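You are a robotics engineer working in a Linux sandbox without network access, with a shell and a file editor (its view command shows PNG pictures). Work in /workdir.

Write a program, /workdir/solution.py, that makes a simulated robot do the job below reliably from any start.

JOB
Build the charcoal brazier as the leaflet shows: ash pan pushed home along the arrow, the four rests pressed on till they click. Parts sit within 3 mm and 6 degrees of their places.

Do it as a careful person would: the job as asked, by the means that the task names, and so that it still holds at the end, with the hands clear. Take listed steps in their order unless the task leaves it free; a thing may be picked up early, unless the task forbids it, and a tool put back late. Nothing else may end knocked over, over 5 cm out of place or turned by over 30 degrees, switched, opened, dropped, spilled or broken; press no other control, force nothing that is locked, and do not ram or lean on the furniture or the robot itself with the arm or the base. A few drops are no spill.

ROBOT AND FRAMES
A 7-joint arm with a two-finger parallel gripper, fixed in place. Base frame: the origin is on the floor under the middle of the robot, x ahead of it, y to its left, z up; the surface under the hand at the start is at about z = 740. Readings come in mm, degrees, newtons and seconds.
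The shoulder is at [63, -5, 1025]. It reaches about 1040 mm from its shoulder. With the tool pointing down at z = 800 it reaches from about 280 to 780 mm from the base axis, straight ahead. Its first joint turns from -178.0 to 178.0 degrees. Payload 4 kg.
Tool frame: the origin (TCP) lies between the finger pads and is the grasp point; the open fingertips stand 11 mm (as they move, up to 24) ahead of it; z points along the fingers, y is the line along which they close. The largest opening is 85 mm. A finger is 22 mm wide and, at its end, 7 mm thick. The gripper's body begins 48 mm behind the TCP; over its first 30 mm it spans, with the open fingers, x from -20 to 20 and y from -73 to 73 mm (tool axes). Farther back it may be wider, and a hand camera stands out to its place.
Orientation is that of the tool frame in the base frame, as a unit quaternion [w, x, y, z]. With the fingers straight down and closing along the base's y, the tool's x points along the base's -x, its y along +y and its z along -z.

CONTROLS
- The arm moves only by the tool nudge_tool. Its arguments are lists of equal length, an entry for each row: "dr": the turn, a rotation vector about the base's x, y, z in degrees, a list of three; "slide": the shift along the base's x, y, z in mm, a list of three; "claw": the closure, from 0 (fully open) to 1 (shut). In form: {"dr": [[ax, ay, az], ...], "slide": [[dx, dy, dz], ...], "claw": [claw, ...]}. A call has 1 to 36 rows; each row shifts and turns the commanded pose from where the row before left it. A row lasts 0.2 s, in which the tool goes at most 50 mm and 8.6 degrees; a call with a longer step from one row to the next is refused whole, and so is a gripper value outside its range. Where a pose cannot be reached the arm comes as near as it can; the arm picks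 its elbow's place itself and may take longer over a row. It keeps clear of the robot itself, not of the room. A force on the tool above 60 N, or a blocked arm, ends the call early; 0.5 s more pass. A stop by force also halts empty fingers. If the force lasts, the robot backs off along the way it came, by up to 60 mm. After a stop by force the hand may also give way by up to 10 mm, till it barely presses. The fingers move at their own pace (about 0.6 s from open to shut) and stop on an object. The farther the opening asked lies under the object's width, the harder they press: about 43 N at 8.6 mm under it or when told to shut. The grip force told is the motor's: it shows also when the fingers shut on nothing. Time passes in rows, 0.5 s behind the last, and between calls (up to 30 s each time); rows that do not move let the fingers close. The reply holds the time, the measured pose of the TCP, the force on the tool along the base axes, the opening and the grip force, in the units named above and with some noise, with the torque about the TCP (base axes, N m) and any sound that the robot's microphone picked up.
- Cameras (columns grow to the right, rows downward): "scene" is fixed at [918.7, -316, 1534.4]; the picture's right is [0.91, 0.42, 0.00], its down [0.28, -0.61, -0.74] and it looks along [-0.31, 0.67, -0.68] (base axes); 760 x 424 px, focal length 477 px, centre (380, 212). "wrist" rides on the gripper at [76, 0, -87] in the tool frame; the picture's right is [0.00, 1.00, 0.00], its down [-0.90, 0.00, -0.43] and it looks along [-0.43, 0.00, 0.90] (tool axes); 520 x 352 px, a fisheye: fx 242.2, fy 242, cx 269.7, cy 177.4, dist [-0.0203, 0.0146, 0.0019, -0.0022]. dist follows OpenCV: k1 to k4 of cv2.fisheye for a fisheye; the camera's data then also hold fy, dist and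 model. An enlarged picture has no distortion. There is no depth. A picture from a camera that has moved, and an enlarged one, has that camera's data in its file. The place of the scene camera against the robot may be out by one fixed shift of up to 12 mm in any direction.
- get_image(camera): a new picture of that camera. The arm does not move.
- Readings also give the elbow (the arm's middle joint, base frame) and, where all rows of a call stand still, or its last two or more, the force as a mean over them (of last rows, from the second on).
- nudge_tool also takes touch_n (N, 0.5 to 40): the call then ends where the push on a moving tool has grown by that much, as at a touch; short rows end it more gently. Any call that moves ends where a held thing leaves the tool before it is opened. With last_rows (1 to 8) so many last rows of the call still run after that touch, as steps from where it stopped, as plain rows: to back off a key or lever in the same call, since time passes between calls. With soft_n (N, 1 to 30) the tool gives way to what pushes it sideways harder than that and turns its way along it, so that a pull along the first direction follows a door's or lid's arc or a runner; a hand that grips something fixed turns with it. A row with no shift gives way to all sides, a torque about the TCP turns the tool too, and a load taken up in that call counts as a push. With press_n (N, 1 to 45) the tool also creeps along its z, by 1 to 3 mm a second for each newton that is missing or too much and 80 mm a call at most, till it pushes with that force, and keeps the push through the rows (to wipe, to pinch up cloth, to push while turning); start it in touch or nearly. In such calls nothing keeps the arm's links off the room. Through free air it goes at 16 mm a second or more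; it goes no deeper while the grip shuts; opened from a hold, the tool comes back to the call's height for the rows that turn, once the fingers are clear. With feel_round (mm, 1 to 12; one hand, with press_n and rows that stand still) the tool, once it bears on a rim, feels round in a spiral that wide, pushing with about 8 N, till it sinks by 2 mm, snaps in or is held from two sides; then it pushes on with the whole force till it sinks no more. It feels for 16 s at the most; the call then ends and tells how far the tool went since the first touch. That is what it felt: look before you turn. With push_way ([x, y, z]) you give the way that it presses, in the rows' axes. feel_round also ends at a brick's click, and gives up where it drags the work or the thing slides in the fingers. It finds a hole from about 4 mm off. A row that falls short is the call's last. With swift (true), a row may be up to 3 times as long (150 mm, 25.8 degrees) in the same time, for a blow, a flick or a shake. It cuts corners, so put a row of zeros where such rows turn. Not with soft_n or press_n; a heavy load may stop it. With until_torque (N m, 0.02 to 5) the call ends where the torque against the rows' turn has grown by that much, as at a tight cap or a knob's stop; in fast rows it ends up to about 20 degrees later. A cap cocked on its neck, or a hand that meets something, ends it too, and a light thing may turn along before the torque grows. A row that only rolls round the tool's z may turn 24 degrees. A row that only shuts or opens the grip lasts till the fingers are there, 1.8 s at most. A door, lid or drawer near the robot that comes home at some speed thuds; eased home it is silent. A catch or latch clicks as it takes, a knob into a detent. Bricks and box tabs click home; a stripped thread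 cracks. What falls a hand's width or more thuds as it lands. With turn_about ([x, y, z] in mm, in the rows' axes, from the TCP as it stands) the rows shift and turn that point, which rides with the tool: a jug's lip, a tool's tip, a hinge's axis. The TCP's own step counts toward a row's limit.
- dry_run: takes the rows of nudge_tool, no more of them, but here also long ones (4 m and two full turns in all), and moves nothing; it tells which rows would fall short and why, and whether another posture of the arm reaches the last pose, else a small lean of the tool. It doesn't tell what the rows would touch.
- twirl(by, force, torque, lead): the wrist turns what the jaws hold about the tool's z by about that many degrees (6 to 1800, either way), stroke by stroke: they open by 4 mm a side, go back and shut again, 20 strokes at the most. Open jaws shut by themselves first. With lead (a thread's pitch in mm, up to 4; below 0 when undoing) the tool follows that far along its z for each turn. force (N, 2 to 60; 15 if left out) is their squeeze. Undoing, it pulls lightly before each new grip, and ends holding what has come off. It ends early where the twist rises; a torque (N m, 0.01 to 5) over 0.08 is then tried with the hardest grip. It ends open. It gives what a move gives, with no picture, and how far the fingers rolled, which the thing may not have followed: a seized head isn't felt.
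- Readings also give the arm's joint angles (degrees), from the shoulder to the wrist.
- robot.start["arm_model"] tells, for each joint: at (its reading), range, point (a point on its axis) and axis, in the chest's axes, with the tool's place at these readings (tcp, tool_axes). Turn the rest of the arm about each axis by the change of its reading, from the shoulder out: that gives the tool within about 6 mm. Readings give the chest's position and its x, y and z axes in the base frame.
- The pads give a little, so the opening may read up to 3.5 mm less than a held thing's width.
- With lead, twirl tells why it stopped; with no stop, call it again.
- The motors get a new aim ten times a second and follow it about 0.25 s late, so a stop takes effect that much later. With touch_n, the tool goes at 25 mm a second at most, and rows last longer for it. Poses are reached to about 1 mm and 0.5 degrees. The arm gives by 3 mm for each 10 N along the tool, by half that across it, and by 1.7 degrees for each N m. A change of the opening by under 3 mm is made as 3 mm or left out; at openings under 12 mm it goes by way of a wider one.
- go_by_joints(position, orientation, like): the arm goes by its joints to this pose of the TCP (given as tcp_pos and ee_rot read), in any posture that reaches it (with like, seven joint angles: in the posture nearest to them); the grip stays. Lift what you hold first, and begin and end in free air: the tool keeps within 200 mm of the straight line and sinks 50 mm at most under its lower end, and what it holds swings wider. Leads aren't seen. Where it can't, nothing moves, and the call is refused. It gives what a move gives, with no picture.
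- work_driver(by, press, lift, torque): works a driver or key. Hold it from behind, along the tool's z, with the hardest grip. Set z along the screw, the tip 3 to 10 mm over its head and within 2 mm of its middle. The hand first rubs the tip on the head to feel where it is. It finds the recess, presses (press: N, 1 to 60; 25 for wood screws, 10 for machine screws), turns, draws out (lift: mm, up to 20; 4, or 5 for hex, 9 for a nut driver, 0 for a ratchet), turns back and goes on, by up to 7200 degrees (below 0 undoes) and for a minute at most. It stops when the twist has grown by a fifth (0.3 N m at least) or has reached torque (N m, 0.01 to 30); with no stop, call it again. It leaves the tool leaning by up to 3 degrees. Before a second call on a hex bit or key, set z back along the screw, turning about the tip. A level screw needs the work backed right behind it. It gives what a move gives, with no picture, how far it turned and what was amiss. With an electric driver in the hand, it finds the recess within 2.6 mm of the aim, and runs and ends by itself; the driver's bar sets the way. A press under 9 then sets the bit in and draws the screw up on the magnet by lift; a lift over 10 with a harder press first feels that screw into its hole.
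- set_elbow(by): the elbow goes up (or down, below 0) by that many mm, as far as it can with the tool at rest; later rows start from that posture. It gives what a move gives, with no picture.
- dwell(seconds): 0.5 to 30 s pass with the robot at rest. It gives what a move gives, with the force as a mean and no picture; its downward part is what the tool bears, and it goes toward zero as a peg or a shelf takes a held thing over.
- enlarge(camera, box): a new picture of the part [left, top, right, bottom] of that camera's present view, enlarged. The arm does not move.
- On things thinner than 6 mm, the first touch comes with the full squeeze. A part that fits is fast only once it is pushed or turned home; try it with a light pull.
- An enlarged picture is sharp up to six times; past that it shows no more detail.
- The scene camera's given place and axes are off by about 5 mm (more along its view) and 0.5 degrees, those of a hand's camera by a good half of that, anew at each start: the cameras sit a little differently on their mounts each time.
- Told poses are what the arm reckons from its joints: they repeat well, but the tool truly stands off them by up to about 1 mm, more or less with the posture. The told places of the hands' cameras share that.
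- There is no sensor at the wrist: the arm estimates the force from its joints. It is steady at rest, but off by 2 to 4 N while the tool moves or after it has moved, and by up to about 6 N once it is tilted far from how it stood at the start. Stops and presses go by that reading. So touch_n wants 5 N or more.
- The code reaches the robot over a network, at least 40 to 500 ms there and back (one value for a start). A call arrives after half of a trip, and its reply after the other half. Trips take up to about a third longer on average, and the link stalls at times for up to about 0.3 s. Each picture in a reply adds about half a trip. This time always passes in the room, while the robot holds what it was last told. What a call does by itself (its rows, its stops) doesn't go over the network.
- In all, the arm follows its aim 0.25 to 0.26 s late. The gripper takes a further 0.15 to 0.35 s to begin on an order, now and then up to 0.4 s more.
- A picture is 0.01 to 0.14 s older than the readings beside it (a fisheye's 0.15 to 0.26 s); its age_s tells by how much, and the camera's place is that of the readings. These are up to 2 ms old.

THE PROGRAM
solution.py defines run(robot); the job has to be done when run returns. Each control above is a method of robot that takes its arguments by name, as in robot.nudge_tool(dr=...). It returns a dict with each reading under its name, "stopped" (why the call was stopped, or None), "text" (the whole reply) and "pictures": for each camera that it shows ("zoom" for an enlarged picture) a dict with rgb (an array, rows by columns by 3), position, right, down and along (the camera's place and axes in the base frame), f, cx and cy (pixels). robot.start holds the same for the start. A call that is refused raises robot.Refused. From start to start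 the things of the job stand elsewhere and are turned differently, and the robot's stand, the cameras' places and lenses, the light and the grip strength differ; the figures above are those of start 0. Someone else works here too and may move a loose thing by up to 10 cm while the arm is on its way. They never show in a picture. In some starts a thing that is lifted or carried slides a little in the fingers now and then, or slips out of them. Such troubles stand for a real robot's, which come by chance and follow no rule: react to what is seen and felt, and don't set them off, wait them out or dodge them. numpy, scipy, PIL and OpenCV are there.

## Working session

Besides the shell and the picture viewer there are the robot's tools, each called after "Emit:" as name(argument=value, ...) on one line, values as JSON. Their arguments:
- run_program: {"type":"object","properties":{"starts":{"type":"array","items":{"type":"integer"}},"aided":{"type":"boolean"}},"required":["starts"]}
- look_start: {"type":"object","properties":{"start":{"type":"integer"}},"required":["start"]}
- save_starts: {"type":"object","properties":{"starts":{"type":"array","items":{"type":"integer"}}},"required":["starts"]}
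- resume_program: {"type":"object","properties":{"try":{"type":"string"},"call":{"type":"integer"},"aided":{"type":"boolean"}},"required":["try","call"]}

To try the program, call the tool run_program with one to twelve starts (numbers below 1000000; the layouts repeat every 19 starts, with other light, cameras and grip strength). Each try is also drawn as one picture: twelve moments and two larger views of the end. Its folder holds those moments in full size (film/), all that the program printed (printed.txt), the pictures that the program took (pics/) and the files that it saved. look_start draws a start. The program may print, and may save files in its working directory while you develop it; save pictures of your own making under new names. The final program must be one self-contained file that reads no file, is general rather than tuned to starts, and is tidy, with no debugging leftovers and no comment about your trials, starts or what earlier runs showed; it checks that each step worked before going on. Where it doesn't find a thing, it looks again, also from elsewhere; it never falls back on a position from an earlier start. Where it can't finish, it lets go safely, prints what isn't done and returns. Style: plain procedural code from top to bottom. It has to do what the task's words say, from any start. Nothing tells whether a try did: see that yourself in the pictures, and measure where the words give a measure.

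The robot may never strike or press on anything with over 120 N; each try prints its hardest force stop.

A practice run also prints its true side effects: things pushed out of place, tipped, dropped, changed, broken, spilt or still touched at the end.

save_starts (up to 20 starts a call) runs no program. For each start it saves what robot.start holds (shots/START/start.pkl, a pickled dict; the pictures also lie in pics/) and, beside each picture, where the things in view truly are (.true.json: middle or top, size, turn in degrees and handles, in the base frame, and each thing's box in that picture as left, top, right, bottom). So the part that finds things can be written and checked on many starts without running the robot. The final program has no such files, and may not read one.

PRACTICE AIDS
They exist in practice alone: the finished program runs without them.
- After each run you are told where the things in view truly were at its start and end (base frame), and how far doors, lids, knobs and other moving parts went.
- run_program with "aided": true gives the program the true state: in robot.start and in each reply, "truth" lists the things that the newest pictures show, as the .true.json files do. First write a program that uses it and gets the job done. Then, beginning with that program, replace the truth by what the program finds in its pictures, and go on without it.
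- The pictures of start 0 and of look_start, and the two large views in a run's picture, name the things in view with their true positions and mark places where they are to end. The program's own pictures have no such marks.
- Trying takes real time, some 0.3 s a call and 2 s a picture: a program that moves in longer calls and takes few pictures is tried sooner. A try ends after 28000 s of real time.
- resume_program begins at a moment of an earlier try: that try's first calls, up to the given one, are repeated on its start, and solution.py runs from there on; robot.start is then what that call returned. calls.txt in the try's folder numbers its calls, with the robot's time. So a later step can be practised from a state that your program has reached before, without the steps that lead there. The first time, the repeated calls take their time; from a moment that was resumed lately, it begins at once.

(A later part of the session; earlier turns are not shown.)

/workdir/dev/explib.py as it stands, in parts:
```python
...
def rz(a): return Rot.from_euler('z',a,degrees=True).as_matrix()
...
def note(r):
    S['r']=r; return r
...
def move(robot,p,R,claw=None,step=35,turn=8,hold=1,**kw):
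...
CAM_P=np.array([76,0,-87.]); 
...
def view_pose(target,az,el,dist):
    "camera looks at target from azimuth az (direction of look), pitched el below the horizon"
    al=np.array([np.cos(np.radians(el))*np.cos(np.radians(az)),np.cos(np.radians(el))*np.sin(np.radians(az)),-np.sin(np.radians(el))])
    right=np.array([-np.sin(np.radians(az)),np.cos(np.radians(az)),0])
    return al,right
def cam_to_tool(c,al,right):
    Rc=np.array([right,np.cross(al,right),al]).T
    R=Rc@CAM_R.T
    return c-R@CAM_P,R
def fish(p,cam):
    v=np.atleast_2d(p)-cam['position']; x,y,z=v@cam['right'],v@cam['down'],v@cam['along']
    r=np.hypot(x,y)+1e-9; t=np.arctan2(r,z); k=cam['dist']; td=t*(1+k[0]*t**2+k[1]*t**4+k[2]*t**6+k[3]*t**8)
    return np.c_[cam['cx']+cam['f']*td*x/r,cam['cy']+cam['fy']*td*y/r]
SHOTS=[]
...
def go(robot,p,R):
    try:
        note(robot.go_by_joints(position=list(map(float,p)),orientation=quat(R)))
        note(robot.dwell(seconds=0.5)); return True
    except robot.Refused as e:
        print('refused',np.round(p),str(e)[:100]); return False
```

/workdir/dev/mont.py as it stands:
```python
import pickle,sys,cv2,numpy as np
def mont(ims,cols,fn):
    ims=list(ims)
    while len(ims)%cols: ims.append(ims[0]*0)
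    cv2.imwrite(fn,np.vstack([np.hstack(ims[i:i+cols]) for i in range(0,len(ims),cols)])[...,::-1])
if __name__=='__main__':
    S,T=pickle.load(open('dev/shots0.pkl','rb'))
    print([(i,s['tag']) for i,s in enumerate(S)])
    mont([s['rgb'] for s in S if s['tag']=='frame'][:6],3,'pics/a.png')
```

View /workdir/pics/a.png

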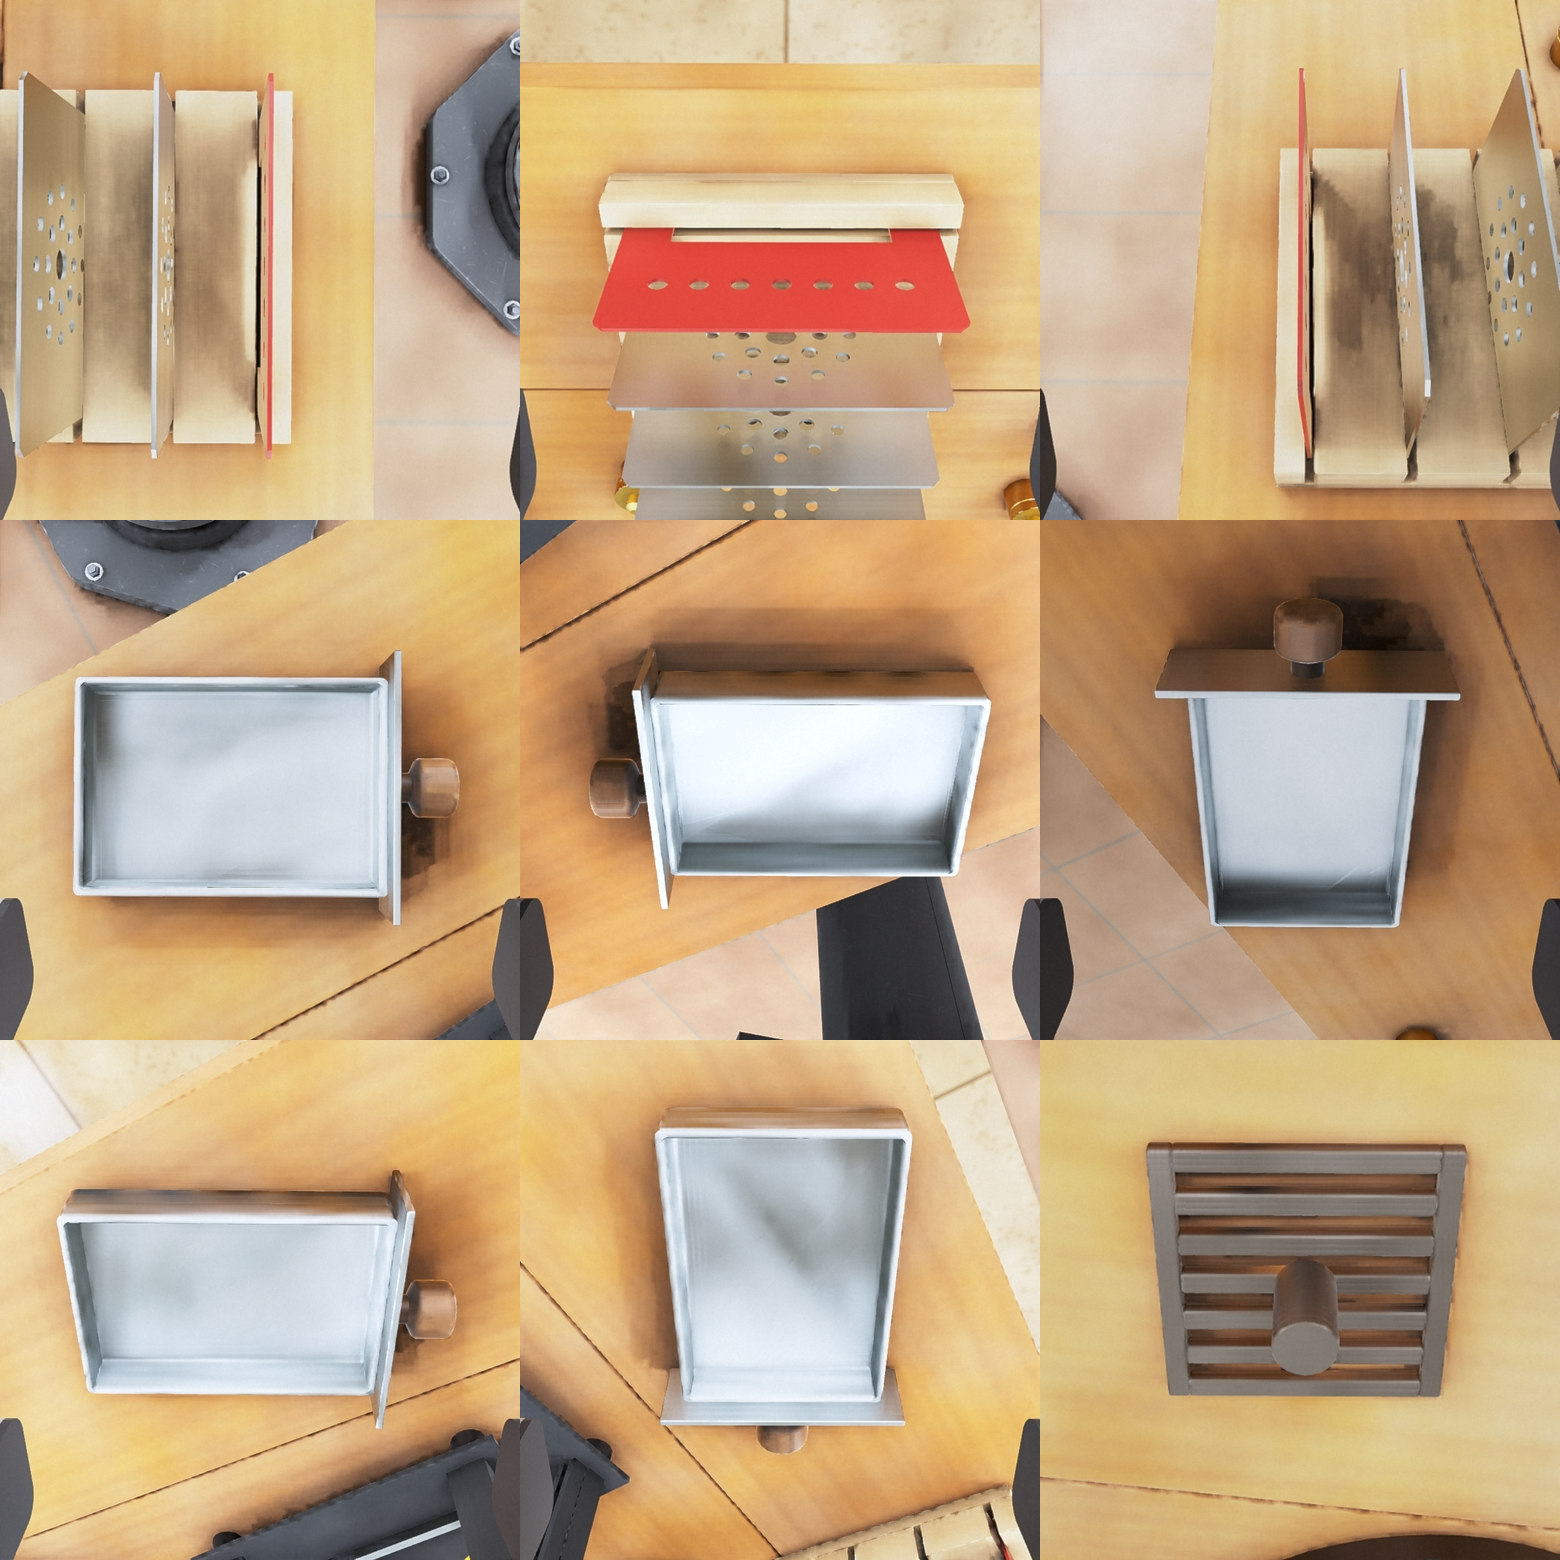

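View /workdir/pics/b.png

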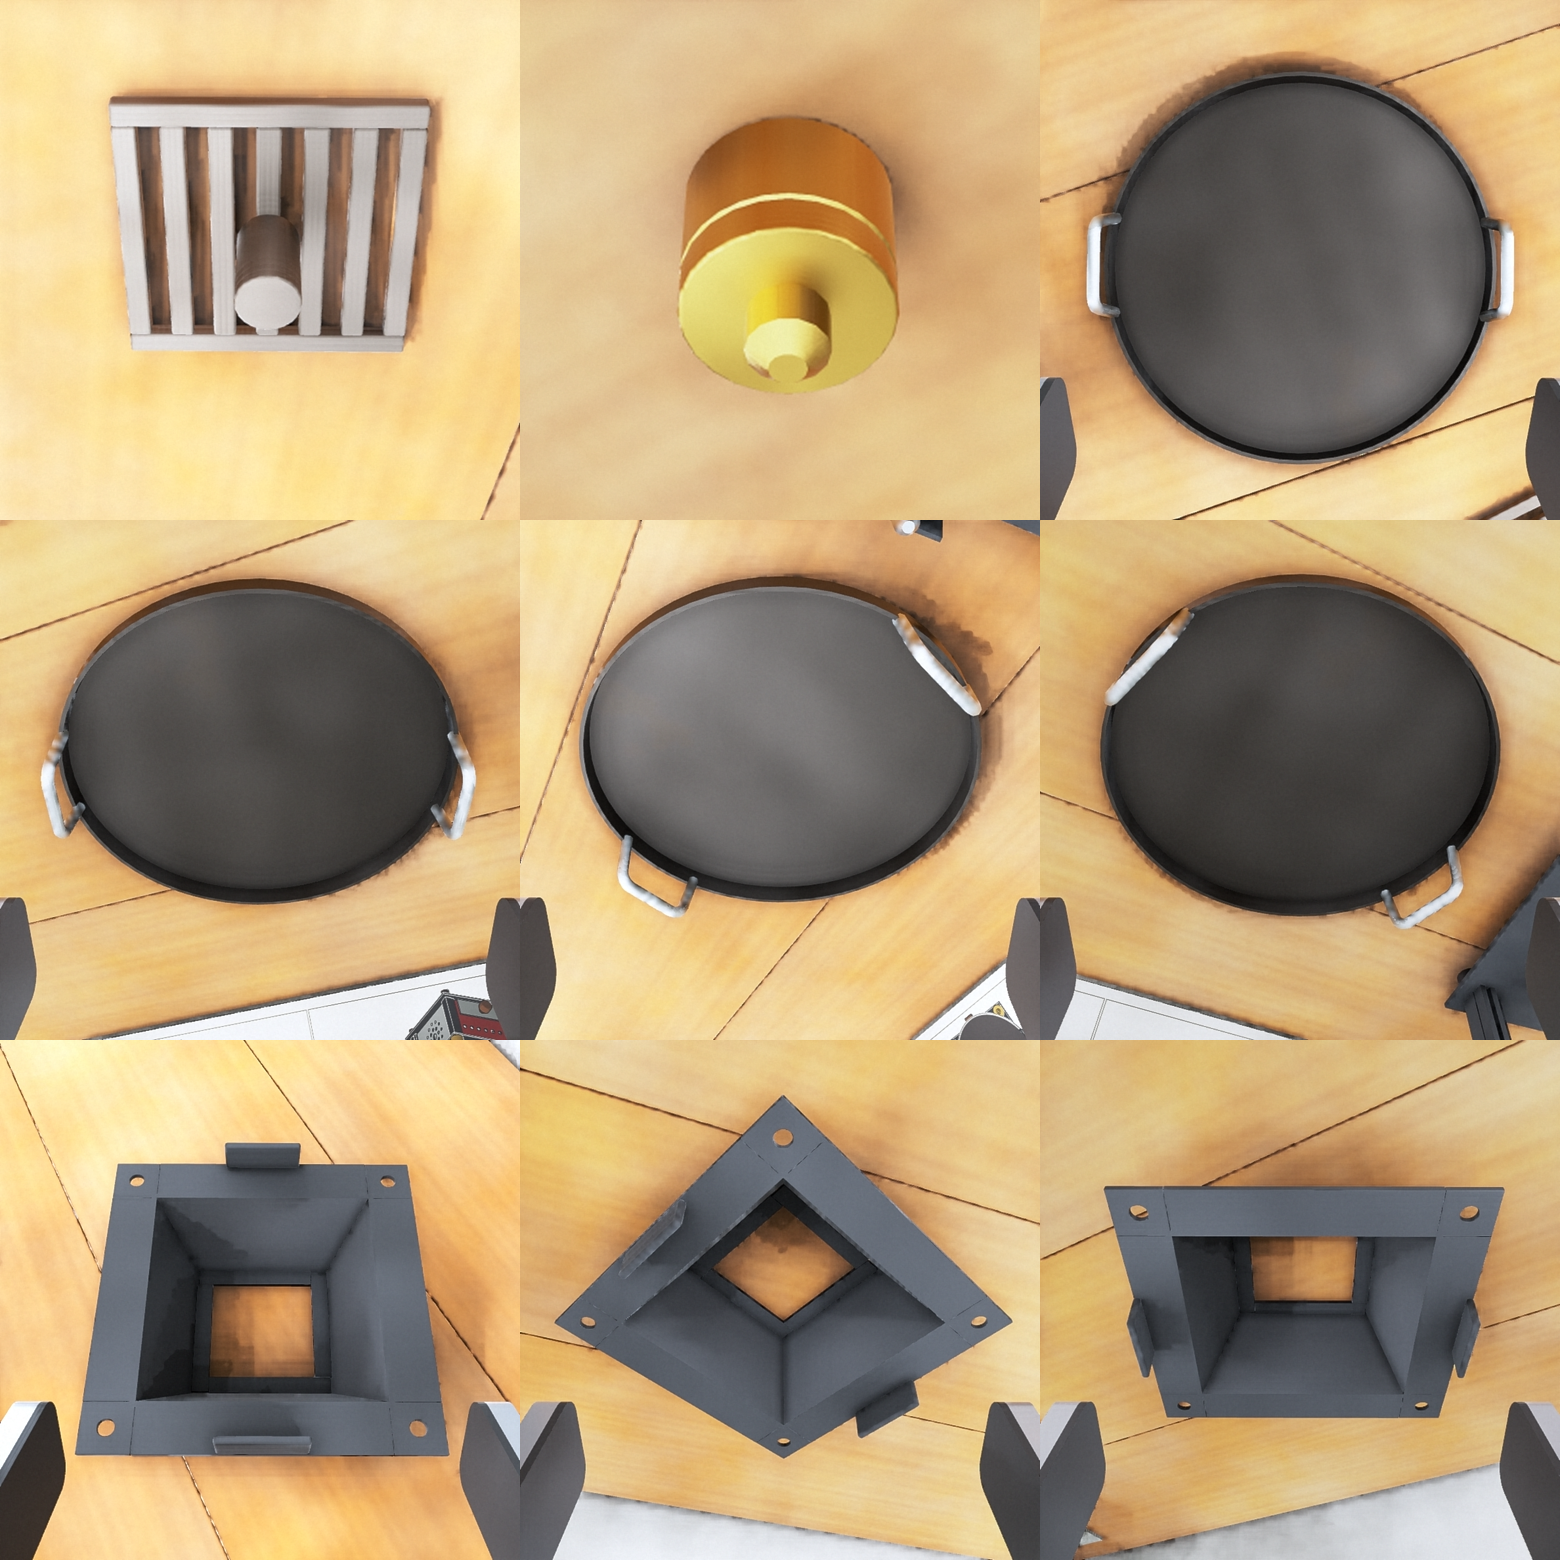

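```bash
cd /workdir; cat > dev/tri.py <<'E'
import pickle,numpy as np,sys
sys.path.insert(0,'dev')
from explib import rz
np.set_printoptions(precision=1,suppress=True,linewidth=200)
S,T=pickle.load(open('dev/shots0.pkl','rb'))
TT={t['name'].split()[-1]:t for t in T}
def ray(i,u,v):
    s=S[i]; u%=520; v%=520
    d=s['along']+s['right']*(u-s['cx'])/s['f']+s['down']*(v-s['cy'])/s['f']
    t=TT[s['tag']]; R=rz(t['yaw']); c=np.array([*t['centre'][:2],740])
    return R.T@(s['position']-c),R.T@d/np.linalg.norm(d)
def tri(n,*obs):
    A=np.zeros((3,3));b=np.zeros(3)
    for o in obs:
        p,d=ray(*o); M=np.eye(3)-np.outer(d,d); A+=M;b+=M@p
    x=np.linalg.solve(A,b); print(n,x,np.array([np.linalg.norm(np.cross(x-ray(*o)[0],ray(*o)[1])) for o in obs]))
def on(n,i,u,v,ax,val):
    p,d=ray(i,u,v); print(n,p+d*(val-p[ax])/d[ax])
if __name__=='__main__':
    tri('plate',(0,135,181),(1,915,180),(2,1300,345))
    tri('plate',(0,102,443),(1,658,178),(2,1508,218))
    tri('plate',(0,421,446),(1,624,440),(2,1308,3))
    tri('pin',(0,123,82),(1,927,83),(2,1302,467))
    tri('pin',(0,79,351),(1,645,82),(2,1522,351))
    tri('tip',(0,262,333),(1,745,295),(2,1333,196))
    tri('barb',(0,228,384),(1,698,266),(2,1396,184))
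    tri('barb',(0,296,385),(1,693,323),(2,1351,141))
    tri('notch',(0,262,371),(1,709,294),(2,1364,171))
    tri('back',(0,186,214),(1,869,217),(2,1301,314))
    tri('back',(0,341,216),(1,877,369),(2,1184,230))
    tri('railtip',(0,173,400),(1,685,219),(2,1442,210))
    tri('post',(0,116,109),(1,935,108))
    print('front')
    tri('top',(4,271,78),(5,971,322),(6,1304,450))
    tri('top',(4,271,452),(5,593,322),(6,1302,72))
    for p in ((657,286),(699,286),(782,286),(647,286),(671,241),(891,241),(598,331),(965,332),(593,324)): on('f',5,*p,1,-1)
    tri('rack',(4,293,91),(5,963,204),(6,1275,474))
    tri('rack',(4,291,443),(5,599,204),(6,1281,149))
    print('pan')
    tri('backc',(7,76,677),(8,961,877),(10,57,1215),(11,656,1130))
    tri('backc',(7,73,894),(8,991,699),(11,912,1130))
    tri('plate',(7,401,651),(8,663,908),(9,1460,698),(10,414,1213),(11,661,1425))
    tri('plate',(7,400,924),(8,633,690),(9,1155,696),(10,382,1427),(11,905,1425))
    for p in((80,790),(74,790),(385,790),(394,790),(200,677),(200,683),(200,895)): on('p',7,*p,2,28)
    for p in((459,788),(412,788),(435,758),(435,817),(405,774),(405,803)): on('k',7,*p,2,17)
    tri('knob',(7,436,788),(8,614,788),(10,434,1309),(9,1307,630))
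    print('grate')
    tri('c',(12,1147,1148),(14,132,335))
    tri('top',(12,1305,1348),(14,268,303))
    for p in((1273,1348),(1338,1348)): on('k',12,*p,2,32)
    for p in((110,127),(133,127),(163,127),(184,127),(210,127),(232,127),(258,127),(280,127),(270,103),(428,127)): on('g',14,*p,2,6)
    print('rest')
    for p in((679,310),(899,310),(748,320),(830,320)): on('g',15,*p,2,22)
    tri('x',(15,788,368),(15,788,369))
    print('griddle')
    tri('h',(17,1092,265),(18,47,795),(19,647,907),(20,1143,662))
    tri('foot',(17,1117,217),(18,62,737),(19,627,841),(20,1113,702))
    for p in((1300,72),(1300,78),(1300,462)): on('g',17,*p,2,12)
    print('bowl')
    tri('c',(21,118,1164),(22,555,1322),(23,1105,1189))
    tri('c',(21,76,1454),(22,783,1096),(23,1504,1189))
    tri('hole',(21,106,1427),(22,782,1137),(23,1469,1213))
    tri('in',(21,137,1399),(22,783,1179),(23,1447,1237))
    tri('bot',(21,213,1286),(22,711,1270))
    tri('bot',(21,311,1286),(22,788,1320),(23,1251,1301))
    tri('tab',(21,226,1143),(22,622,1268),(23,1128,1322))
    tri('tab',(21,300,1143),(23,1143,1378))
E
python3 dev/tri.py; head -8 runs/005_start0/printed.txt
```

```text
plate [-89.4  93.7   8.3] [0.2 1.8 1.7]
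plate [-88.5 -86.7  16. ] [1.7 0.9 1.5]
plate [ 88.1 -88.2  14.9] [1.4 1.1 1.6]
pin [-72.3  75.4 123.1] [0.8 1.  1.5]
pin [-73.6 -71.6 123.4] [1.  1.6 1.8]
tip [  0.6 -23.   18.3] [1.4 1.5 2. ]
barb [-19.5 -54.1  17.7] [1.4 1.3 1.8]
barb [ 19.6 -54.4  17.8] [1.6 1.  1.7]
notch [ -0.1 -46.1  17. ] [1.5 1.2 1.7]
back [-49.6  55.3  27.1] [1.3 1.  1.4]
back [51.1 53.3 28.4] [1.3 1.4 1.9]
railtip [-50.  -64.1  23.6] [2.2 1.  1.6]
post [-85.6  89.1  87.4] [0.7 0.7]
front
top [ 30.2 -13.4 126.2] [26.8 87.1 62.8]
top [  0.9 -18.1 163. ] [51.2 58.7 16.4]
f [47.5 -1.  71.6]
f [31.5 -1.  71.6]
f [-0.  -1.  71.6]
f [51.3 -1.  71.6]
f [45.7 -1.  40.9]
f [-45.4  -1.   40.8]
f [64.7 -1.  97.7]
f [-64.3  -1.   98.3]
f [67.3 -1.  93.9]
rack [ 30.8 -25.1  92.7] [31.7 91.5 62.1]
rack [ -0.  -28.  131.2] [56.4 64.8 19.8]
pan
backc [17.4 74.6 40.5] [21.9 10.2 30.2 56.5]
backc [-13.1  77.5  28.3] [29.7 27.2 54.3]
plate [  3.2 -46.1  57. ] [41.  19.4 51.6 51.6 52.9]
plate [ -5.  -45.9  56.5] [43.6 51.3 52.9 18.8 53.5]
p [-2.7 72.1 28. ]
p [-2.7 74.5 28. ]
p [ -3.  -45.9  28. ]
p [ -3.  -49.4  28. ]
p [41.  25.7 28. ]
p [38.7 25.7 28. ]
p [-43.4  25.7  28. ]
k [ -2.2 -77.6  17. ]
k [ -2.2 -58.7  17. ]
k [  9.9 -68.   17. ]
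k [-13.9 -67.9  17. ]
k [  3.5 -55.9  17. ]
k [ -8.2 -55.8  17. ]
knob [ -0.9 -66.8  21.8] [1.3 0.3 0.9 1. ]
grate
c [-37.1 -36.5   3.1] [1.4 1.4]
top [-0.6 -0.6 33.4] [0. 0.]
k [ 0.5 -8.  32. ]
k [ 0.5  7.  32. ]
g [-37.6  30.1   6. ]
g [-32.2  30.1   6. ]
g [-25.2  30.1   6. ]
g [-20.3  30.1   6. ]
g [-14.2  30.1   6. ]
g [-9.  30.1  6. ]
g [-3.  30.1  6. ]
g [ 2.2 30.1  6. ]
g [-0.2 36.3  6. ]
g [36.7 30.2  6. ]
rest
g [  0.6 -13.4  22. ]
g [ 0.4 11.7 22. ]
g [ 2.  -5.5 22. ]
g [ 2.   3.9 22. ]
x [-141.4   -1.2  183.1] [0. 0.]
griddle
h [ 36.5 -37.7 112.9] [109.2  45.6  11.6  70.9]
foot [ 36.8 -31.6  90.2] [112.   53.3  28.3  68.2]
g [ 0.7 95.1 12. ]
g [ 0.7 92.1 12. ]
g [  0.8 -98.8  12. ]
bowl
c [-71.6  71.6 159. ] [54.  61.3 73.6]
c [-36.6  97.1  69.3] [ 56.1  53.4 109.4]
hole [-24.3  78.1  45.8] [48.2 47.  94.6]
in [-11.8  59.2  31.7] [42.4 39.6 79.9]
bot [-51.6  23.7 103.6] [19.4 19.4]
bot [-9.5 -6.5 47. ] [21.7 14.  24.3]
tab [-65.   37.2 142.3] [64.1 42.3 42.8]
tab [-39.2  16.3 147.6] [46.4 46.4]
refused [ 626.  432. 1021.] it found no way there; nothing moved
refused [ 686.  506. 1010.] it found no way there; nothing moved
frame -39.0 62 [503. 487. 981.] [ 0.62 -0.51 -0.6 ] [80.8, 67.8, 50.6, 35.0, 7.6, 91.7, -93.3] None
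frame 51.0 62 [522. 304. 981.] [ 0.51  0.62 -0.6 ] [-14.5, 26.8, -45.1, 123.6, 31.7, -12.7, -1.9] None
refused [ 705.  323. 1010.] it found no way there; nothing moved
frame 6.0 50 [488. 393. 991.] [ 0.25  0.03 -0.97] [25.1, 38.2, -42.4, 74.0, 38.8, 70.8, 115.6] None
frame 71.0 40 [556. 266. 968.] [ 0.14  0.39 -0.91] [20.9, 28.0, 5.3, 90.1, -29.4, 50.8, -109.2] None
front -45.0 89 [212. 443. 981.] [ 0.31 -0.31 -0.9 ] [82.2, 36.1, -3.5, 73.7, 21.9, 88.1, -134.2] None
```

```bash
cd /workdir
cat > dev/p1_geom.py <<'E'
import time

import cv2
import numpy as np
from scipy.spatial import ConvexHull
from scipy.spatial.transform import Rotation


# ---------------------------------------------------------------- poses (4 x 4 matrices, mm and degrees)

def unit(v):
    v = np.asarray(v, float)
    return v / (np.linalg.norm(v, axis=-1, keepdims=True) + 1e-12)


def pose(p=(0, 0, 0), turn=(0, 0, 0)):
    T = np.eye(4)
    T[:3, :3] = Rotation.from_rotvec(np.asarray(turn, float), degrees=True).as_matrix()
    T[:3, 3] = p
    return T


def flat(x, y, z, yaw=0.0):
    return pose((x, y, z), (0, 0, yaw))


def from_axes(p, x, y, z):
    T = np.eye(4)
    T[:3] = np.column_stack([x, y, z, p])
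    return T


def inv(T):
    return from_axes(-T[:3, :3].T @ T[:3, 3], *T[:3, :3])


def put(T, p):
    return np.asarray(p, float) @ T[:3, :3].T + T[:3, 3]


def shifted(T, d):
    return pose(d) @ T


def turn_of(T):
    return Rotation.from_matrix(T[:3, :3]).as_rotvec(degrees=True)


def yaw_of(T):
    return np.degrees(np.arctan2(T[1, 0] - T[0, 1], T[0, 0] + T[1, 1]))


def tilt_of(T):
    return np.degrees(np.arccos(np.clip(T[2, 2], -1, 1)))


def apart(A, B):
    """Distance and angle between two poses."""
    D = inv(A) @ B
    return np.linalg.norm(D[:3, 3]), np.linalg.norm(turn_of(D))


def wrap(a, period=360.0):
    return (a + period / 2) % period - period / 2


def heading(a):
    return np.array([np.cos(np.radians(a)), np.sin(np.radians(a)), 0.0])


def bearing(v):
    return np.degrees(np.arctan2(v[1], v[0]))


# ---------------------------------------------------------------- shapes: edges to match, rods, solids that hide them

def shape():
    return {"points": np.zeros((0, 3)), "ways": np.zeros((0, 3)), "rods": [], "solids": [], "corners": []}


def add_line(m, corners, closed=False, step=4.0):
    corners = np.array(corners, float)
    ends = np.roll(corners, -1, 0)
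    for a, b in list(zip(corners, ends))[:None if closed else -1]:
        n = max(1, int(np.linalg.norm(b - a) / step + 0.37))
        m["points"] = np.vstack([m["points"], a + (b - a) * (np.arange(n)[:, None] + 0.5) / n])
        m["ways"] = np.vstack([m["ways"], np.tile(unit(b - a), (n, 1))])


def circle(centre, r, axis=2, n=16):
    a = np.arange(n) * 2 * np.pi / n
    return np.asarray(centre, float) + r * np.roll(np.c_[np.cos(a), np.sin(a), 0 * a], axis + 1, 1)


def add_ring(m, centre, r, axis=2, n=16):
    points = circle(centre, r, axis, n)
    m["points"] = np.vstack([m["points"], points])
    m["ways"] = np.vstack([m["ways"], unit(np.cross(np.eye(3)[axis], points - centre))])


def add_solid(m, corners):
    corners = np.array(corners, float)
    m["solids"].append(np.unique(ConvexHull(corners).equations.round(5), axis=0))
    m["corners"].append(corners)


def box(xs, ys, zs):
    return np.array([(x, y, z) for x in xs for y in ys for z in zs], float)


def rect(xs, ys, z):
    return np.array([(xs[0], ys[0], z), (xs[1], ys[0], z), (xs[1], ys[1], z), (xs[0], ys[1], z)], float)


def square(half, z):
    return rect((-half, half), (-half, half), z)


def add_rod(m, a, b, r, n=5):
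    a, b = np.array(a, float), np.array(b, float)
    m["rods"].append((a + (b - a) * (np.arange(n)[:, None] + 0.5) / n, unit(b - a), r))
    axis = int(np.argmax(abs(b - a)))
    add_solid(m, np.vstack([circle(a, r, axis, 10), circle(b, r, axis, 10)]))


def outline(m, eye):
    """Points and directions of a shape's edges, with its rods' outlines as seen from eye."""
    points, ways = [m["points"]], [m["ways"]]
    for centres, way, r in m["rods"]:
        side = r * unit(np.cross(way, centres - eye))
        points += [centres + side, centres - side]
        ways.append(np.tile(way, (2 * len(centres), 1)))
    return np.vstack(points), np.vstack(ways)


def hidden(points, eye, solids, skin=0.25):
    """Which points have one of the convex solids between them and the eye."""
    out = np.zeros(len(points), bool)
    for planes in solids:
        a = points @ planes[:, :3].T + planes[:, 3] + skin
        b = planes[:, :3] @ eye + planes[:, 3] + skin
        t = a / np.where(abs(a - b) < 1e-9, 1e-9, a - b)
        enter = np.where(a > 0, t, 0).max(1)
        leave = np.where(b > 0, t, 1).min(1)
        out |= (enter < leave) & ~((a > 0) & (b > 0)).any(1)
    return out
E
cat > dev/fitdims.py <<'E'
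exec(open('dev/p1_geom.py').read())
import pickle,sys
from scipy.optimize import least_squares
sys.path.insert(0,'dev')
from mont import mont
np.set_printoptions(precision=2,suppress=True,linewidth=200)
def camT(s): 
    T=from_axes(s['position'],s['right'],s['down'],s['along']); u,_,v=np.linalg.svd(T[:3,:3]); T[:3,:3]=u@v; return T
def proj(s,C,P):
    q=put(inv(C),P); return q[:,:2]/q[:,2:]*s['f']+[s['cx'],s['cy']]
def edges(s,uv,n,w):
    img=s.setdefault('img',cv2.GaussianBlur(np.sqrt(s['rgb'].astype(np.float32)+4)*16,(0,0),0.7))
    t=np.c_[-n[:,1],n[:,0]]; o=np.arange(-w-1,w+1.01,0.5)
    prof=0
    for k in (-2,-1,0,1,2):
        q=(uv[:,None]+n[:,None]*o[None,:,None]+k*t[:,None]).astype(np.float32)
        prof=prof+cv2.remap(img,q[...,0],q[...,1],cv2.INTER_LINEAR,borderMode=cv2.BORDER_REPLICATE)/5
    g=np.linalg.norm(prof[:,2:]-prof[:,:-2],axis=2); o=o[1:-1]
    pk=(g[:,1:-1]>g[:,:-2])&(g[:,1:-1]>=g[:,2:])&(g[:,1:-1]>5)
    sc=np.where(pk,np.minimum(g[:,1:-1],40)*np.exp(-(o[1:-1]/w)**2*1.5),0)
    i=sc.argmax(1)+1; r=np.arange(len(uv)); a,b,c=g[r,i-1],g[r,i],g[r,i+1]
    return o[i]+0.25*(a-c)/np.minimum(a-2*b+c,-1e-6), np.where(sc.max(1)>0,np.minimum(b/25,1),0)
def fitdims(jobs,params,free,ws=(8,5,3,2,2)):
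    "jobs: (shot, builder(params)->(shape,T)); params has mount m0..m5"
    def geo(p):
        M=pose([p['m0'],p['m1'],p['m2']],[p['m3'],p['m4'],p['m5']]); cache={}; out=[]
        for s,b in jobs:
            if b not in cache: cache[b]=b(p)
            m,T=cache[b]; C=inv(T)@camT(s)@(M if s.get('wrist',True) else np.eye(4))@pose([p.get('%s_%d'%(id(s),k),0) for k in range(3)])
            P,W=outline(m,C[:3,3]); out.append((m,C,P,W,proj(s,C,P)))
        return out
    for w in ws:
        G=geo(params); obs=[]
        for (s,b),(m,C,P,W,uv) in zip(jobs,G):
            t=proj(s,C,P+W*0.1)-uv; n=unit(np.c_[-t[:,1],t[:,0]])
            ok=~hidden(P,C[:3,3],m['solids'])&(uv>4).all(1)&(uv<np.array(s['rgb'].shape[1::-1])-4).all(1)
            d,wt=edges(s,uv,n,w); obs.append((n,d,wt*ok,ok))
        J=[]
        for k in free:
            for h in (0.02,-0.02):
                G2=geo({**params,k:params[k]+h})
                if all(len(a[4])==len(b[4]) for a,b in zip(G,G2)): break
            J.append(np.concatenate([((b[4]-a[4])*o[0]).sum(1)/h for a,b,o in zip(G,G2,obs)]))
        J=np.array(J).T; d=np.concatenate([o[1] for o in obs]); wt=np.concatenate([o[2] for o in obs]); x=np.zeros(len(free))
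        for it in range(8):
            ww=wt/(1+((d-J@x)/(w/3))**2)**2
            H=J.T@(J*ww[:,None])+np.eye(len(free))*0.3
            x=np.linalg.solve(H,J.T@(ww*d))
        for k,v in zip(free,x): params[k]+=v
    sd=np.sqrt(np.diag(np.linalg.inv(H)))
    print('rms',np.sqrt((ww*(d-J@x)**2).sum()/ww.sum()),' '.join('%s=%.2f(%.2f)'%(k,params[k],e) for k,e in zip(free,sd) if not k[0].isdigit()))
    ims=[]
    for (s,b),(m,C,P,W,uv),o in zip(jobs,geo(params),obs):
        im=s['rgb'].copy()
        if len(uv)==len(o[3]):
          for q,dd,k,v in zip(uv,o[1],o[2],o[3]):
            if v: cv2.circle(im,tuple((q*16).astype(int)),14,(0,255,0) if k>0 and abs(dd)<1 else (255,0,255),-1,cv2.LINE_AA,4)
        ims.append(im)
    return ims
E
cat > dev/dims1.py <<'E'
exec(open('dev/fitdims.py').read())
S,T=pickle.load(open('dev/shots0.pkl','rb')); TT={t['name'].split()[-1]:t for t in T}
P=dict(m0=0,m1=0,m2=0,m3=0,m4=0,m5=0)
for n,t in TT.items(): P.update({n+'x':t['centre'][0],n+'y':t['centre'][1],n+'a':t['yaw']})
def at(p,n): return flat(p[n+'x'],p[n+'y'],740,p[n+'a'])
P.update(pz=16,pin=74,pr=3,at=-22,ab=-54,aw=20,an=-46,ri=45,ro=50,rz=24,b0=51,b1=55,bz=28,bw=50,po=83,ptop=106)
def frame(p):
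    m=shape(); add_line(m,square(90,p['pz']),True); add_solid(m,box((-90,90),(-90,90),(p['pz']-3,p['pz'])))
    add_line(m,[(0,p['at'],p['pz']),(p['aw'],p['ab'],p['pz']),(0,p['an'],p['pz']),(-p['aw'],p['ab'],p['pz'])],True,2)
    for s in (-1,1):
        for x in ('ri','ro'): add_line(m,[(s*p[x],-45,p['rz']),(s*p[x],48,p['rz'])])
        for u in (-1,1):
            add_rod(m,(s*p['pin'],u*p['pin'],110),(s*p['pin'],u*p['pin'],121),p['pr'],8)
            add_solid(m,box((s*64,s*p['po']),(u*64,u*p['po']),(16,p['ptop'])))
    add_line(m,rect((-p['bw'],p['bw']),(p['b0'],p['b1']),p['bz']),True)
    return m,at(p,'frame')
P.update(fz=50,fi=64,h=74,hr=4.5,bi=32,bz0=3,t0=83,t1=87,tw=22)
def bowl(p):
    m=shape(); z=p['fz']; add_line(m,square(88,z),True); add_line(m,square(p['fi'],z),True); add_line(m,square(p['bi'],p['bz0']),True)
    for k in range(4):
        R=flat(0,0,0,90*k); add_ring(m,put(R,(p['h'],p['h'],z)),p['hr']); add_solid(m,put(R,box((p['fi'],88),(-88,88),(z-2,z))))
    for s in (-1,1):
        add_line(m,rect((s*p['t0'],s*p['t1']),(-p['tw'],p['tw']),70),True,2); add_solid(m,box((s*p['t0'],s*p['t1']),(-p['tw'],p['tw']),(z,70)))
        for u in (-1,1): add_line(m,[(s*p['t0'],u*p['tw'],z),(s*p['t0'],u*p['tw'],70)],step=2)
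    return m,at(p,'bowl')
P.update(pw=42.5,pb=75.5,pf=-48,ph=28,pt=2.2,f0=-50.5,f1=-48.5,kr=12,kz=17,k0=-59,k1=-76,fh=35)
def pan(p):
    m=shape(); add_line(m,rect((-p['pw'],p['pw']),(p['pf'],p['pb']),p['ph']),True); t=p['pt']
    add_line(m,rect((-p['pw']+t,p['pw']-t),(p['pf']+t,p['pb']-t),p['ph']),True)
    add_solid(m,box((-p['pw'],p['pw']),(p['pf'],p['pb']),(0,p['ph'])))
    add_line(m,rect((-53,53),(p['f0'],p['f1']),p['fh']),True); add_solid(m,box((-53,53),(p['f0'],p['f1']),(0,p['fh'])))
    for s in (-1,1): add_line(m,[(s*53,p['f0'],0),(s*53,p['f0'],p['fh'])])
    add_rod(m,(0,p['k0']-3,p['kz']),(0,p['k1']+2,p['kz']),p['kr'],8); add_ring(m,(0,p['k1'],p['kz']),p['kr']-1,1)
    return m,at(p,'pan')
P.update(gro=99,gri=96,gz=12,hx=98,hz=37,hr2=3,hy=23,hx0=97,hy0=25,gb=98)
def griddle(p):
    m=shape(); add_ring(m,(0,0,p['gz']),p['gro'],2,90); add_ring(m,(0,0,p['gz']),p['gri'],2,90); add_ring(m,(0,0,0.5),p['gb'],2,90)
    add_solid(m,np.vstack([circle((0,0,0),p['gb'],2,40),circle((0,0,p['gz']),p['gro'],2,40)]))
    for s in (-1,1):
        add_rod(m,(s*p['hx'],-17,p['hz']),(s*p['hx'],17,p['hz']),p['hr2'],12)
        for u in (-1,1): add_rod(m,(s*p['hx0'],u*p['hy0'],14),(s*p['hx'],u*p['hy'],31),p['hr2'],8)
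    return m,at(p,'griddle')
P.update(gt=6,sr=7.5,pitch=11.6,bw2=2.8,ge=31)
def grate(p):
    m=shape(); z=p['gt']; add_line(m,square(38,z),True,2); add_solid(m,box((-38,38),(-38,38),(0,z)))
    for k in range(-3,4):
        for s in (-1,1):
            if abs(k)<3 or s*k<0: add_line(m,[(k*p['pitch']+s*p['bw2'],-p['ge'],z),(k*p['pitch']+s*p['bw2'],p['ge'],z)])
    for s in (-1,1): add_line(m,[(-30,s*p['ge'],z),(30,s*p['ge'],z)])
    add_ring(m,(0,0,32),p['sr'],2,24); add_rod(m,(0,0,z),(0,0,32),p['sr'],10)
    return m,at(p,'grate')
P.update(rt=22,rs=5,rs2=28,rtip=2.3,rg=16)
def rest(p):
    m=shape(); add_ring(m,(0,0,p['rt']),12.8,2,40); add_ring(m,(0,0,0),13,2,40); add_rod(m,(0,0,0),(0,0,p['rt']),13,12)
    add_rod(m,(0,0,p['rt']),(0,0,p['rs2']),p['rs'],5); add_ring(m,(0,0,p['rs2']),p['rs'],2,20); add_ring(m,(0,0,31),p['rtip'],2,12)
    return m,at(p,'rest')
B=dict(frame=frame,bowl=bowl,pan=pan,griddle=griddle,grate=grate,rest=rest)
jobs=[(s,B[s['tag']]) for s in S if s['tag'] in B]
if __name__=='__main__':
    poses=[n+k for n in B for k in 'xya' if n+k!='resta']; mount=['m%d'%i for i in range(6)]
    fitdims(jobs,P,mount,(10,8,6))
    fitdims(jobs,P,mount+poses,(6,4))
    per=['%s_%d'%(id(s),k) for s,b in jobs for k in range(2)]
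    P.update({k:0 for k in per})
    dims=[k for k in P if k not in per+mount and not any(k in (n+'x',n+'y',n+'a') for n in TT)]
    ims=fitdims(jobs,P,mount+poses+per+dims,(5,4,3,2,2))
    print(np.array([P[k] for k in per]))
    pickle.dump({k:v for k,v in P.items() if k not in per},open('dev/P.pkl','wb'))
    mont([ims[i] for i in (0,3,5,8,9,12,15,16,18)],3,'pics/a.png')
E
time python3 dev/dims1.py
```

```text
rms 1.1328976214321116 m0=0.07(0.05) m1=0.74(0.05) m2=-4.07(0.04) m3=0.26(0.01) m4=0.05(0.01) m5=-0.21(0.01)
rms 0.720871793626648 m0=0.24(0.06) m1=-0.26(0.05) m2=-3.95(0.05) m3=0.14(0.01) m4=-0.03(0.01) m5=0.11(0.04) framex=604.13(0.03) framey=404.27(0.03) framea=-129.71(0.04) bowlx=486.05(0.04) bowly=706.20(0.03) bowla=107.71(0.04) panx=436.10(0.03) pany=265.22(0.03) pana=-163.57(0.05) griddlex=760.62(0.04) griddley=219.10(0.04) griddlea=-63.38(0.07) gratex=674.67(0.02) gratey=37.42(0.02) gratea=52.56(0.05) restx=558.11(0.02) resty=93.41(0.03)
rms 0.2435446111737523 m0=-0.28(0.42) m1=-1.65(0.42) m2=-5.35(0.12) m3=-0.06(0.02) m4=0.04(0.03) m5=-0.15(0.04) framex=605.52(0.53) framey=403.68(0.27) framea=-129.45(0.05) bowlx=484.48(0.25) bowly=704.43(0.34) bowla=107.94(0.05) panx=436.43(0.31) pany=264.49(0.75) pana=-163.28(0.05) griddlex=761.63(0.31) griddley=218.91(0.26) griddlea=-62.66(0.07) gratex=675.23(0.25) gratey=37.59(0.27) gratea=52.80(0.05) restx=557.63(0.59) resty=92.11(0.73) pz=17.59(0.32) pin=75.16(0.05) pr=3.04(0.04) at=-23.43(0.25) ab=-56.90(0.29) aw=20.96(0.28) an=-46.31(0.19) ri=45.38(0.06) ro=51.37(0.06) rz=23.94(0.34) b0=50.03(0.10) b1=54.20(0.11) bz=29.93(0.37) bw=51.16(0.26) po=83.00(1.83) ptop=106.00(1.83) fz=50.84(0.12) fi=61.99(0.07) h=74.64(0.07) hr=3.52(0.07) bi=30.96(0.07) bz0=3.88(0.18) t0=83.87(0.07) t1=87.27(0.08) tw=21.58(0.12) pw=43.30(0.07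) pb=76.22(0.76) pf=-47.46(0.75) ph=27.30(0.50) pt=2.52(0.05) f0=-51.66(0.75) f1=-48.70(0.75) kr=12.22(0.06) kz=19.52(0.52) k0=-59.00(1.83) k1=-75.12(0.76) fh=35.20(0.48) gro=99.57(0.12) gri=97.48(0.12) gz=10.37(0.39) hx=97.68(0.13) hz=34.47(0.39) hr2=2.95(0.05) hy=23.79(0.21) hx0=97.73(0.23) hy0=25.66(0.20) gb=99.57(0.23) gt=4.80(0.08) sr=8.02(0.03) pitch=11.70(0.01) bw2=2.98(0.02) ge=32.07(0.04) rt=20.82(0.09) rs=4.96(0.03) rs2=27.41(0.11) rtip=2.58(0.10) rg=16.00(1.83)
[-0.57 -1.39  0.89 -0.54 -0.38  1.43 -0.58  0.07 -0.5   0.16  1.01  0.25  0.42  0.77 -0.32  0.66  0.32 -0.08  0.25  0.48 -0.21 -0.03  0.63  0.23 -0.73 -0.58  0.91 -1.    0.67 -0.96  0.18 -0.18  0.66
  0.15 -0.65 -0.26 -1.95  0.7   0.55 -1.31 -1.13  0.06]
real	0m15.087s
user	0m15.528s
sys	0m0.540s
```

View /workdir/pics/a.png

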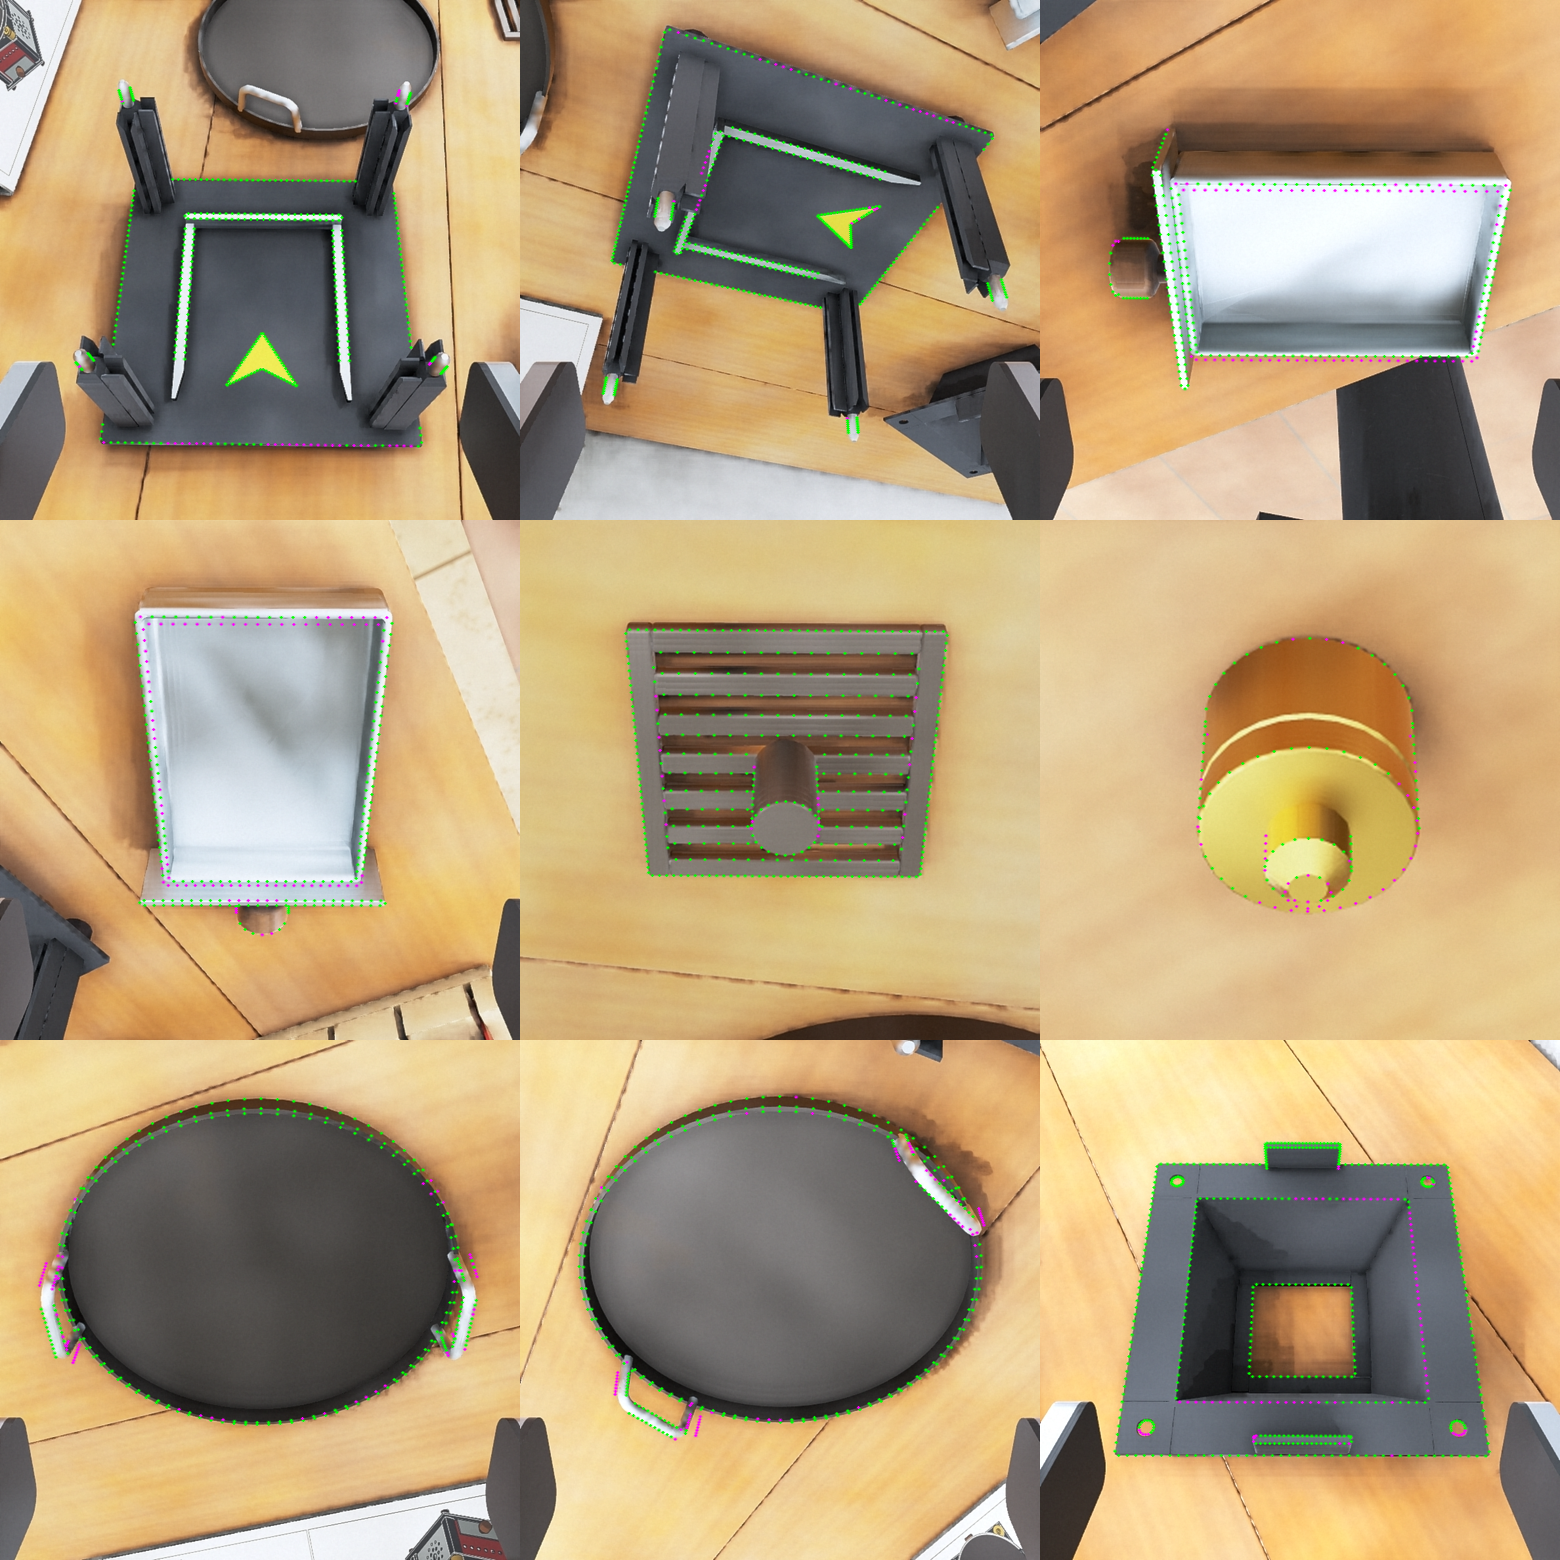

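```bash
cd /workdir; cat >> dev/explib.py <<'E'
def zoom_at(robot,cam,pt,rad,tag):
    if cam=='wrist':
        p,R=pose(S['r']); Rc=R@CAM_R; c=dict(robot.start['pictures']['wrist']); c.update(position=p+R@CAM_P,right=Rc[:,0],down=Rc[:,1],along=Rc[:,2])
        u,v=fish(np.array(pt,float),c)[0]; W,H=520,352
    else:
        c=robot.start['pictures']['scene']; q=np.array(pt)-c['position']; u=c['cx']+c['f']*(q@c['right'])/(q@c['along']); v=c['cy']+c['f']*(q@c['down'])/(q@c['along']); W,H=760,424
    h=c['f']*rad/np.linalg.norm(pt-c['position'])
    b=[int(max(0,u-h)),int(max(0,v-h)),int(min(W,u+h)),int(min(H,v+h))]
    try: z=robot.enlarge(camera=cam,box=b)['pictures']['zoom']
    except robot.Refused as e: print(e); return
    z['tag']=tag; z['pose']=pose(S['r']); z['wrist']=cam=='wrist'; z['box']=b; SHOTS.append(z)
E
cat dev/explib.py > solution.py; cat >> solution.py <<'E'
def run(robot):
    note(robot.start)
    T={t['name'].split()[-1]:t for t in robot.start['truth']}
    T['rest']=[t for t in robot.start['truth'] if 'rest' in t['name']][1]
    for name,dist,rad,views in (('frame',300,135,[(90,35),(0,35),(45,55),(135,60),(-90,62),(180,62)]),
        ('front',260,100,[(90,25),(45,35),(135,35),(-90,35),(0,62)]),
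        ('pan',250,100,[(0,30),(90,35),(45,35),(180,62)]),
        ('grate',200,62,[(0,35),(90,35)]),
        ('rest',200,30,[(90,35),(180,35)]),
        ('griddle',330,120,[(-135,35),(-180,35),(-90,35),(180,62)]),
        ('bowl',300,135,[(0,35),(90,35),(45,62)])):
        t=T[name]; c=np.array(t['centre'])
        for az,el in views:
            az+=t['yaw']
            al,right=view_pose(c,az,el,dist)
            p,R=cam_to_tool(c-al*dist,al,-right)
            if R[2,2]>-0.5 or p[2]<860:
                p,R=cam_to_tool(c-al*dist,al,right)
            p0,R0=pose(S['r'])
            if p0[2]<1000: move(robot,[p0[0],p0[1],1010],R0)
            if p[2]<850: p[2]=850
            if name!='frame' and p[2]<900 and np.linalg.norm(p[:2]-np.array(T['frame']['centre'][:2]))<260: p[2]=900
            if go(robot,[p[0],p[1],max(p[2],1010)],R):
                if p[2]<1010: move(robot,p,R,hold=2)
                zoom_at(robot,'wrist',c,rad,name)
                if name=='frame':
                    for s in ((-1,-1),(1,1)): zoom_at(robot,'wrist',c+rz(t['yaw'])@[73*s[0],73*s[1],48],26,'post')
                if name=='griddle': zoom_at(robot,'wrist',c+rz(t['yaw'])@[98,0,5],45,'handle')
                print(name,az,el,S['r']['stopped'])
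    pickle.dump((SHOTS,robot.start['truth']),open('shots.pkl','wb'))
E
```

```text
(no output)
```

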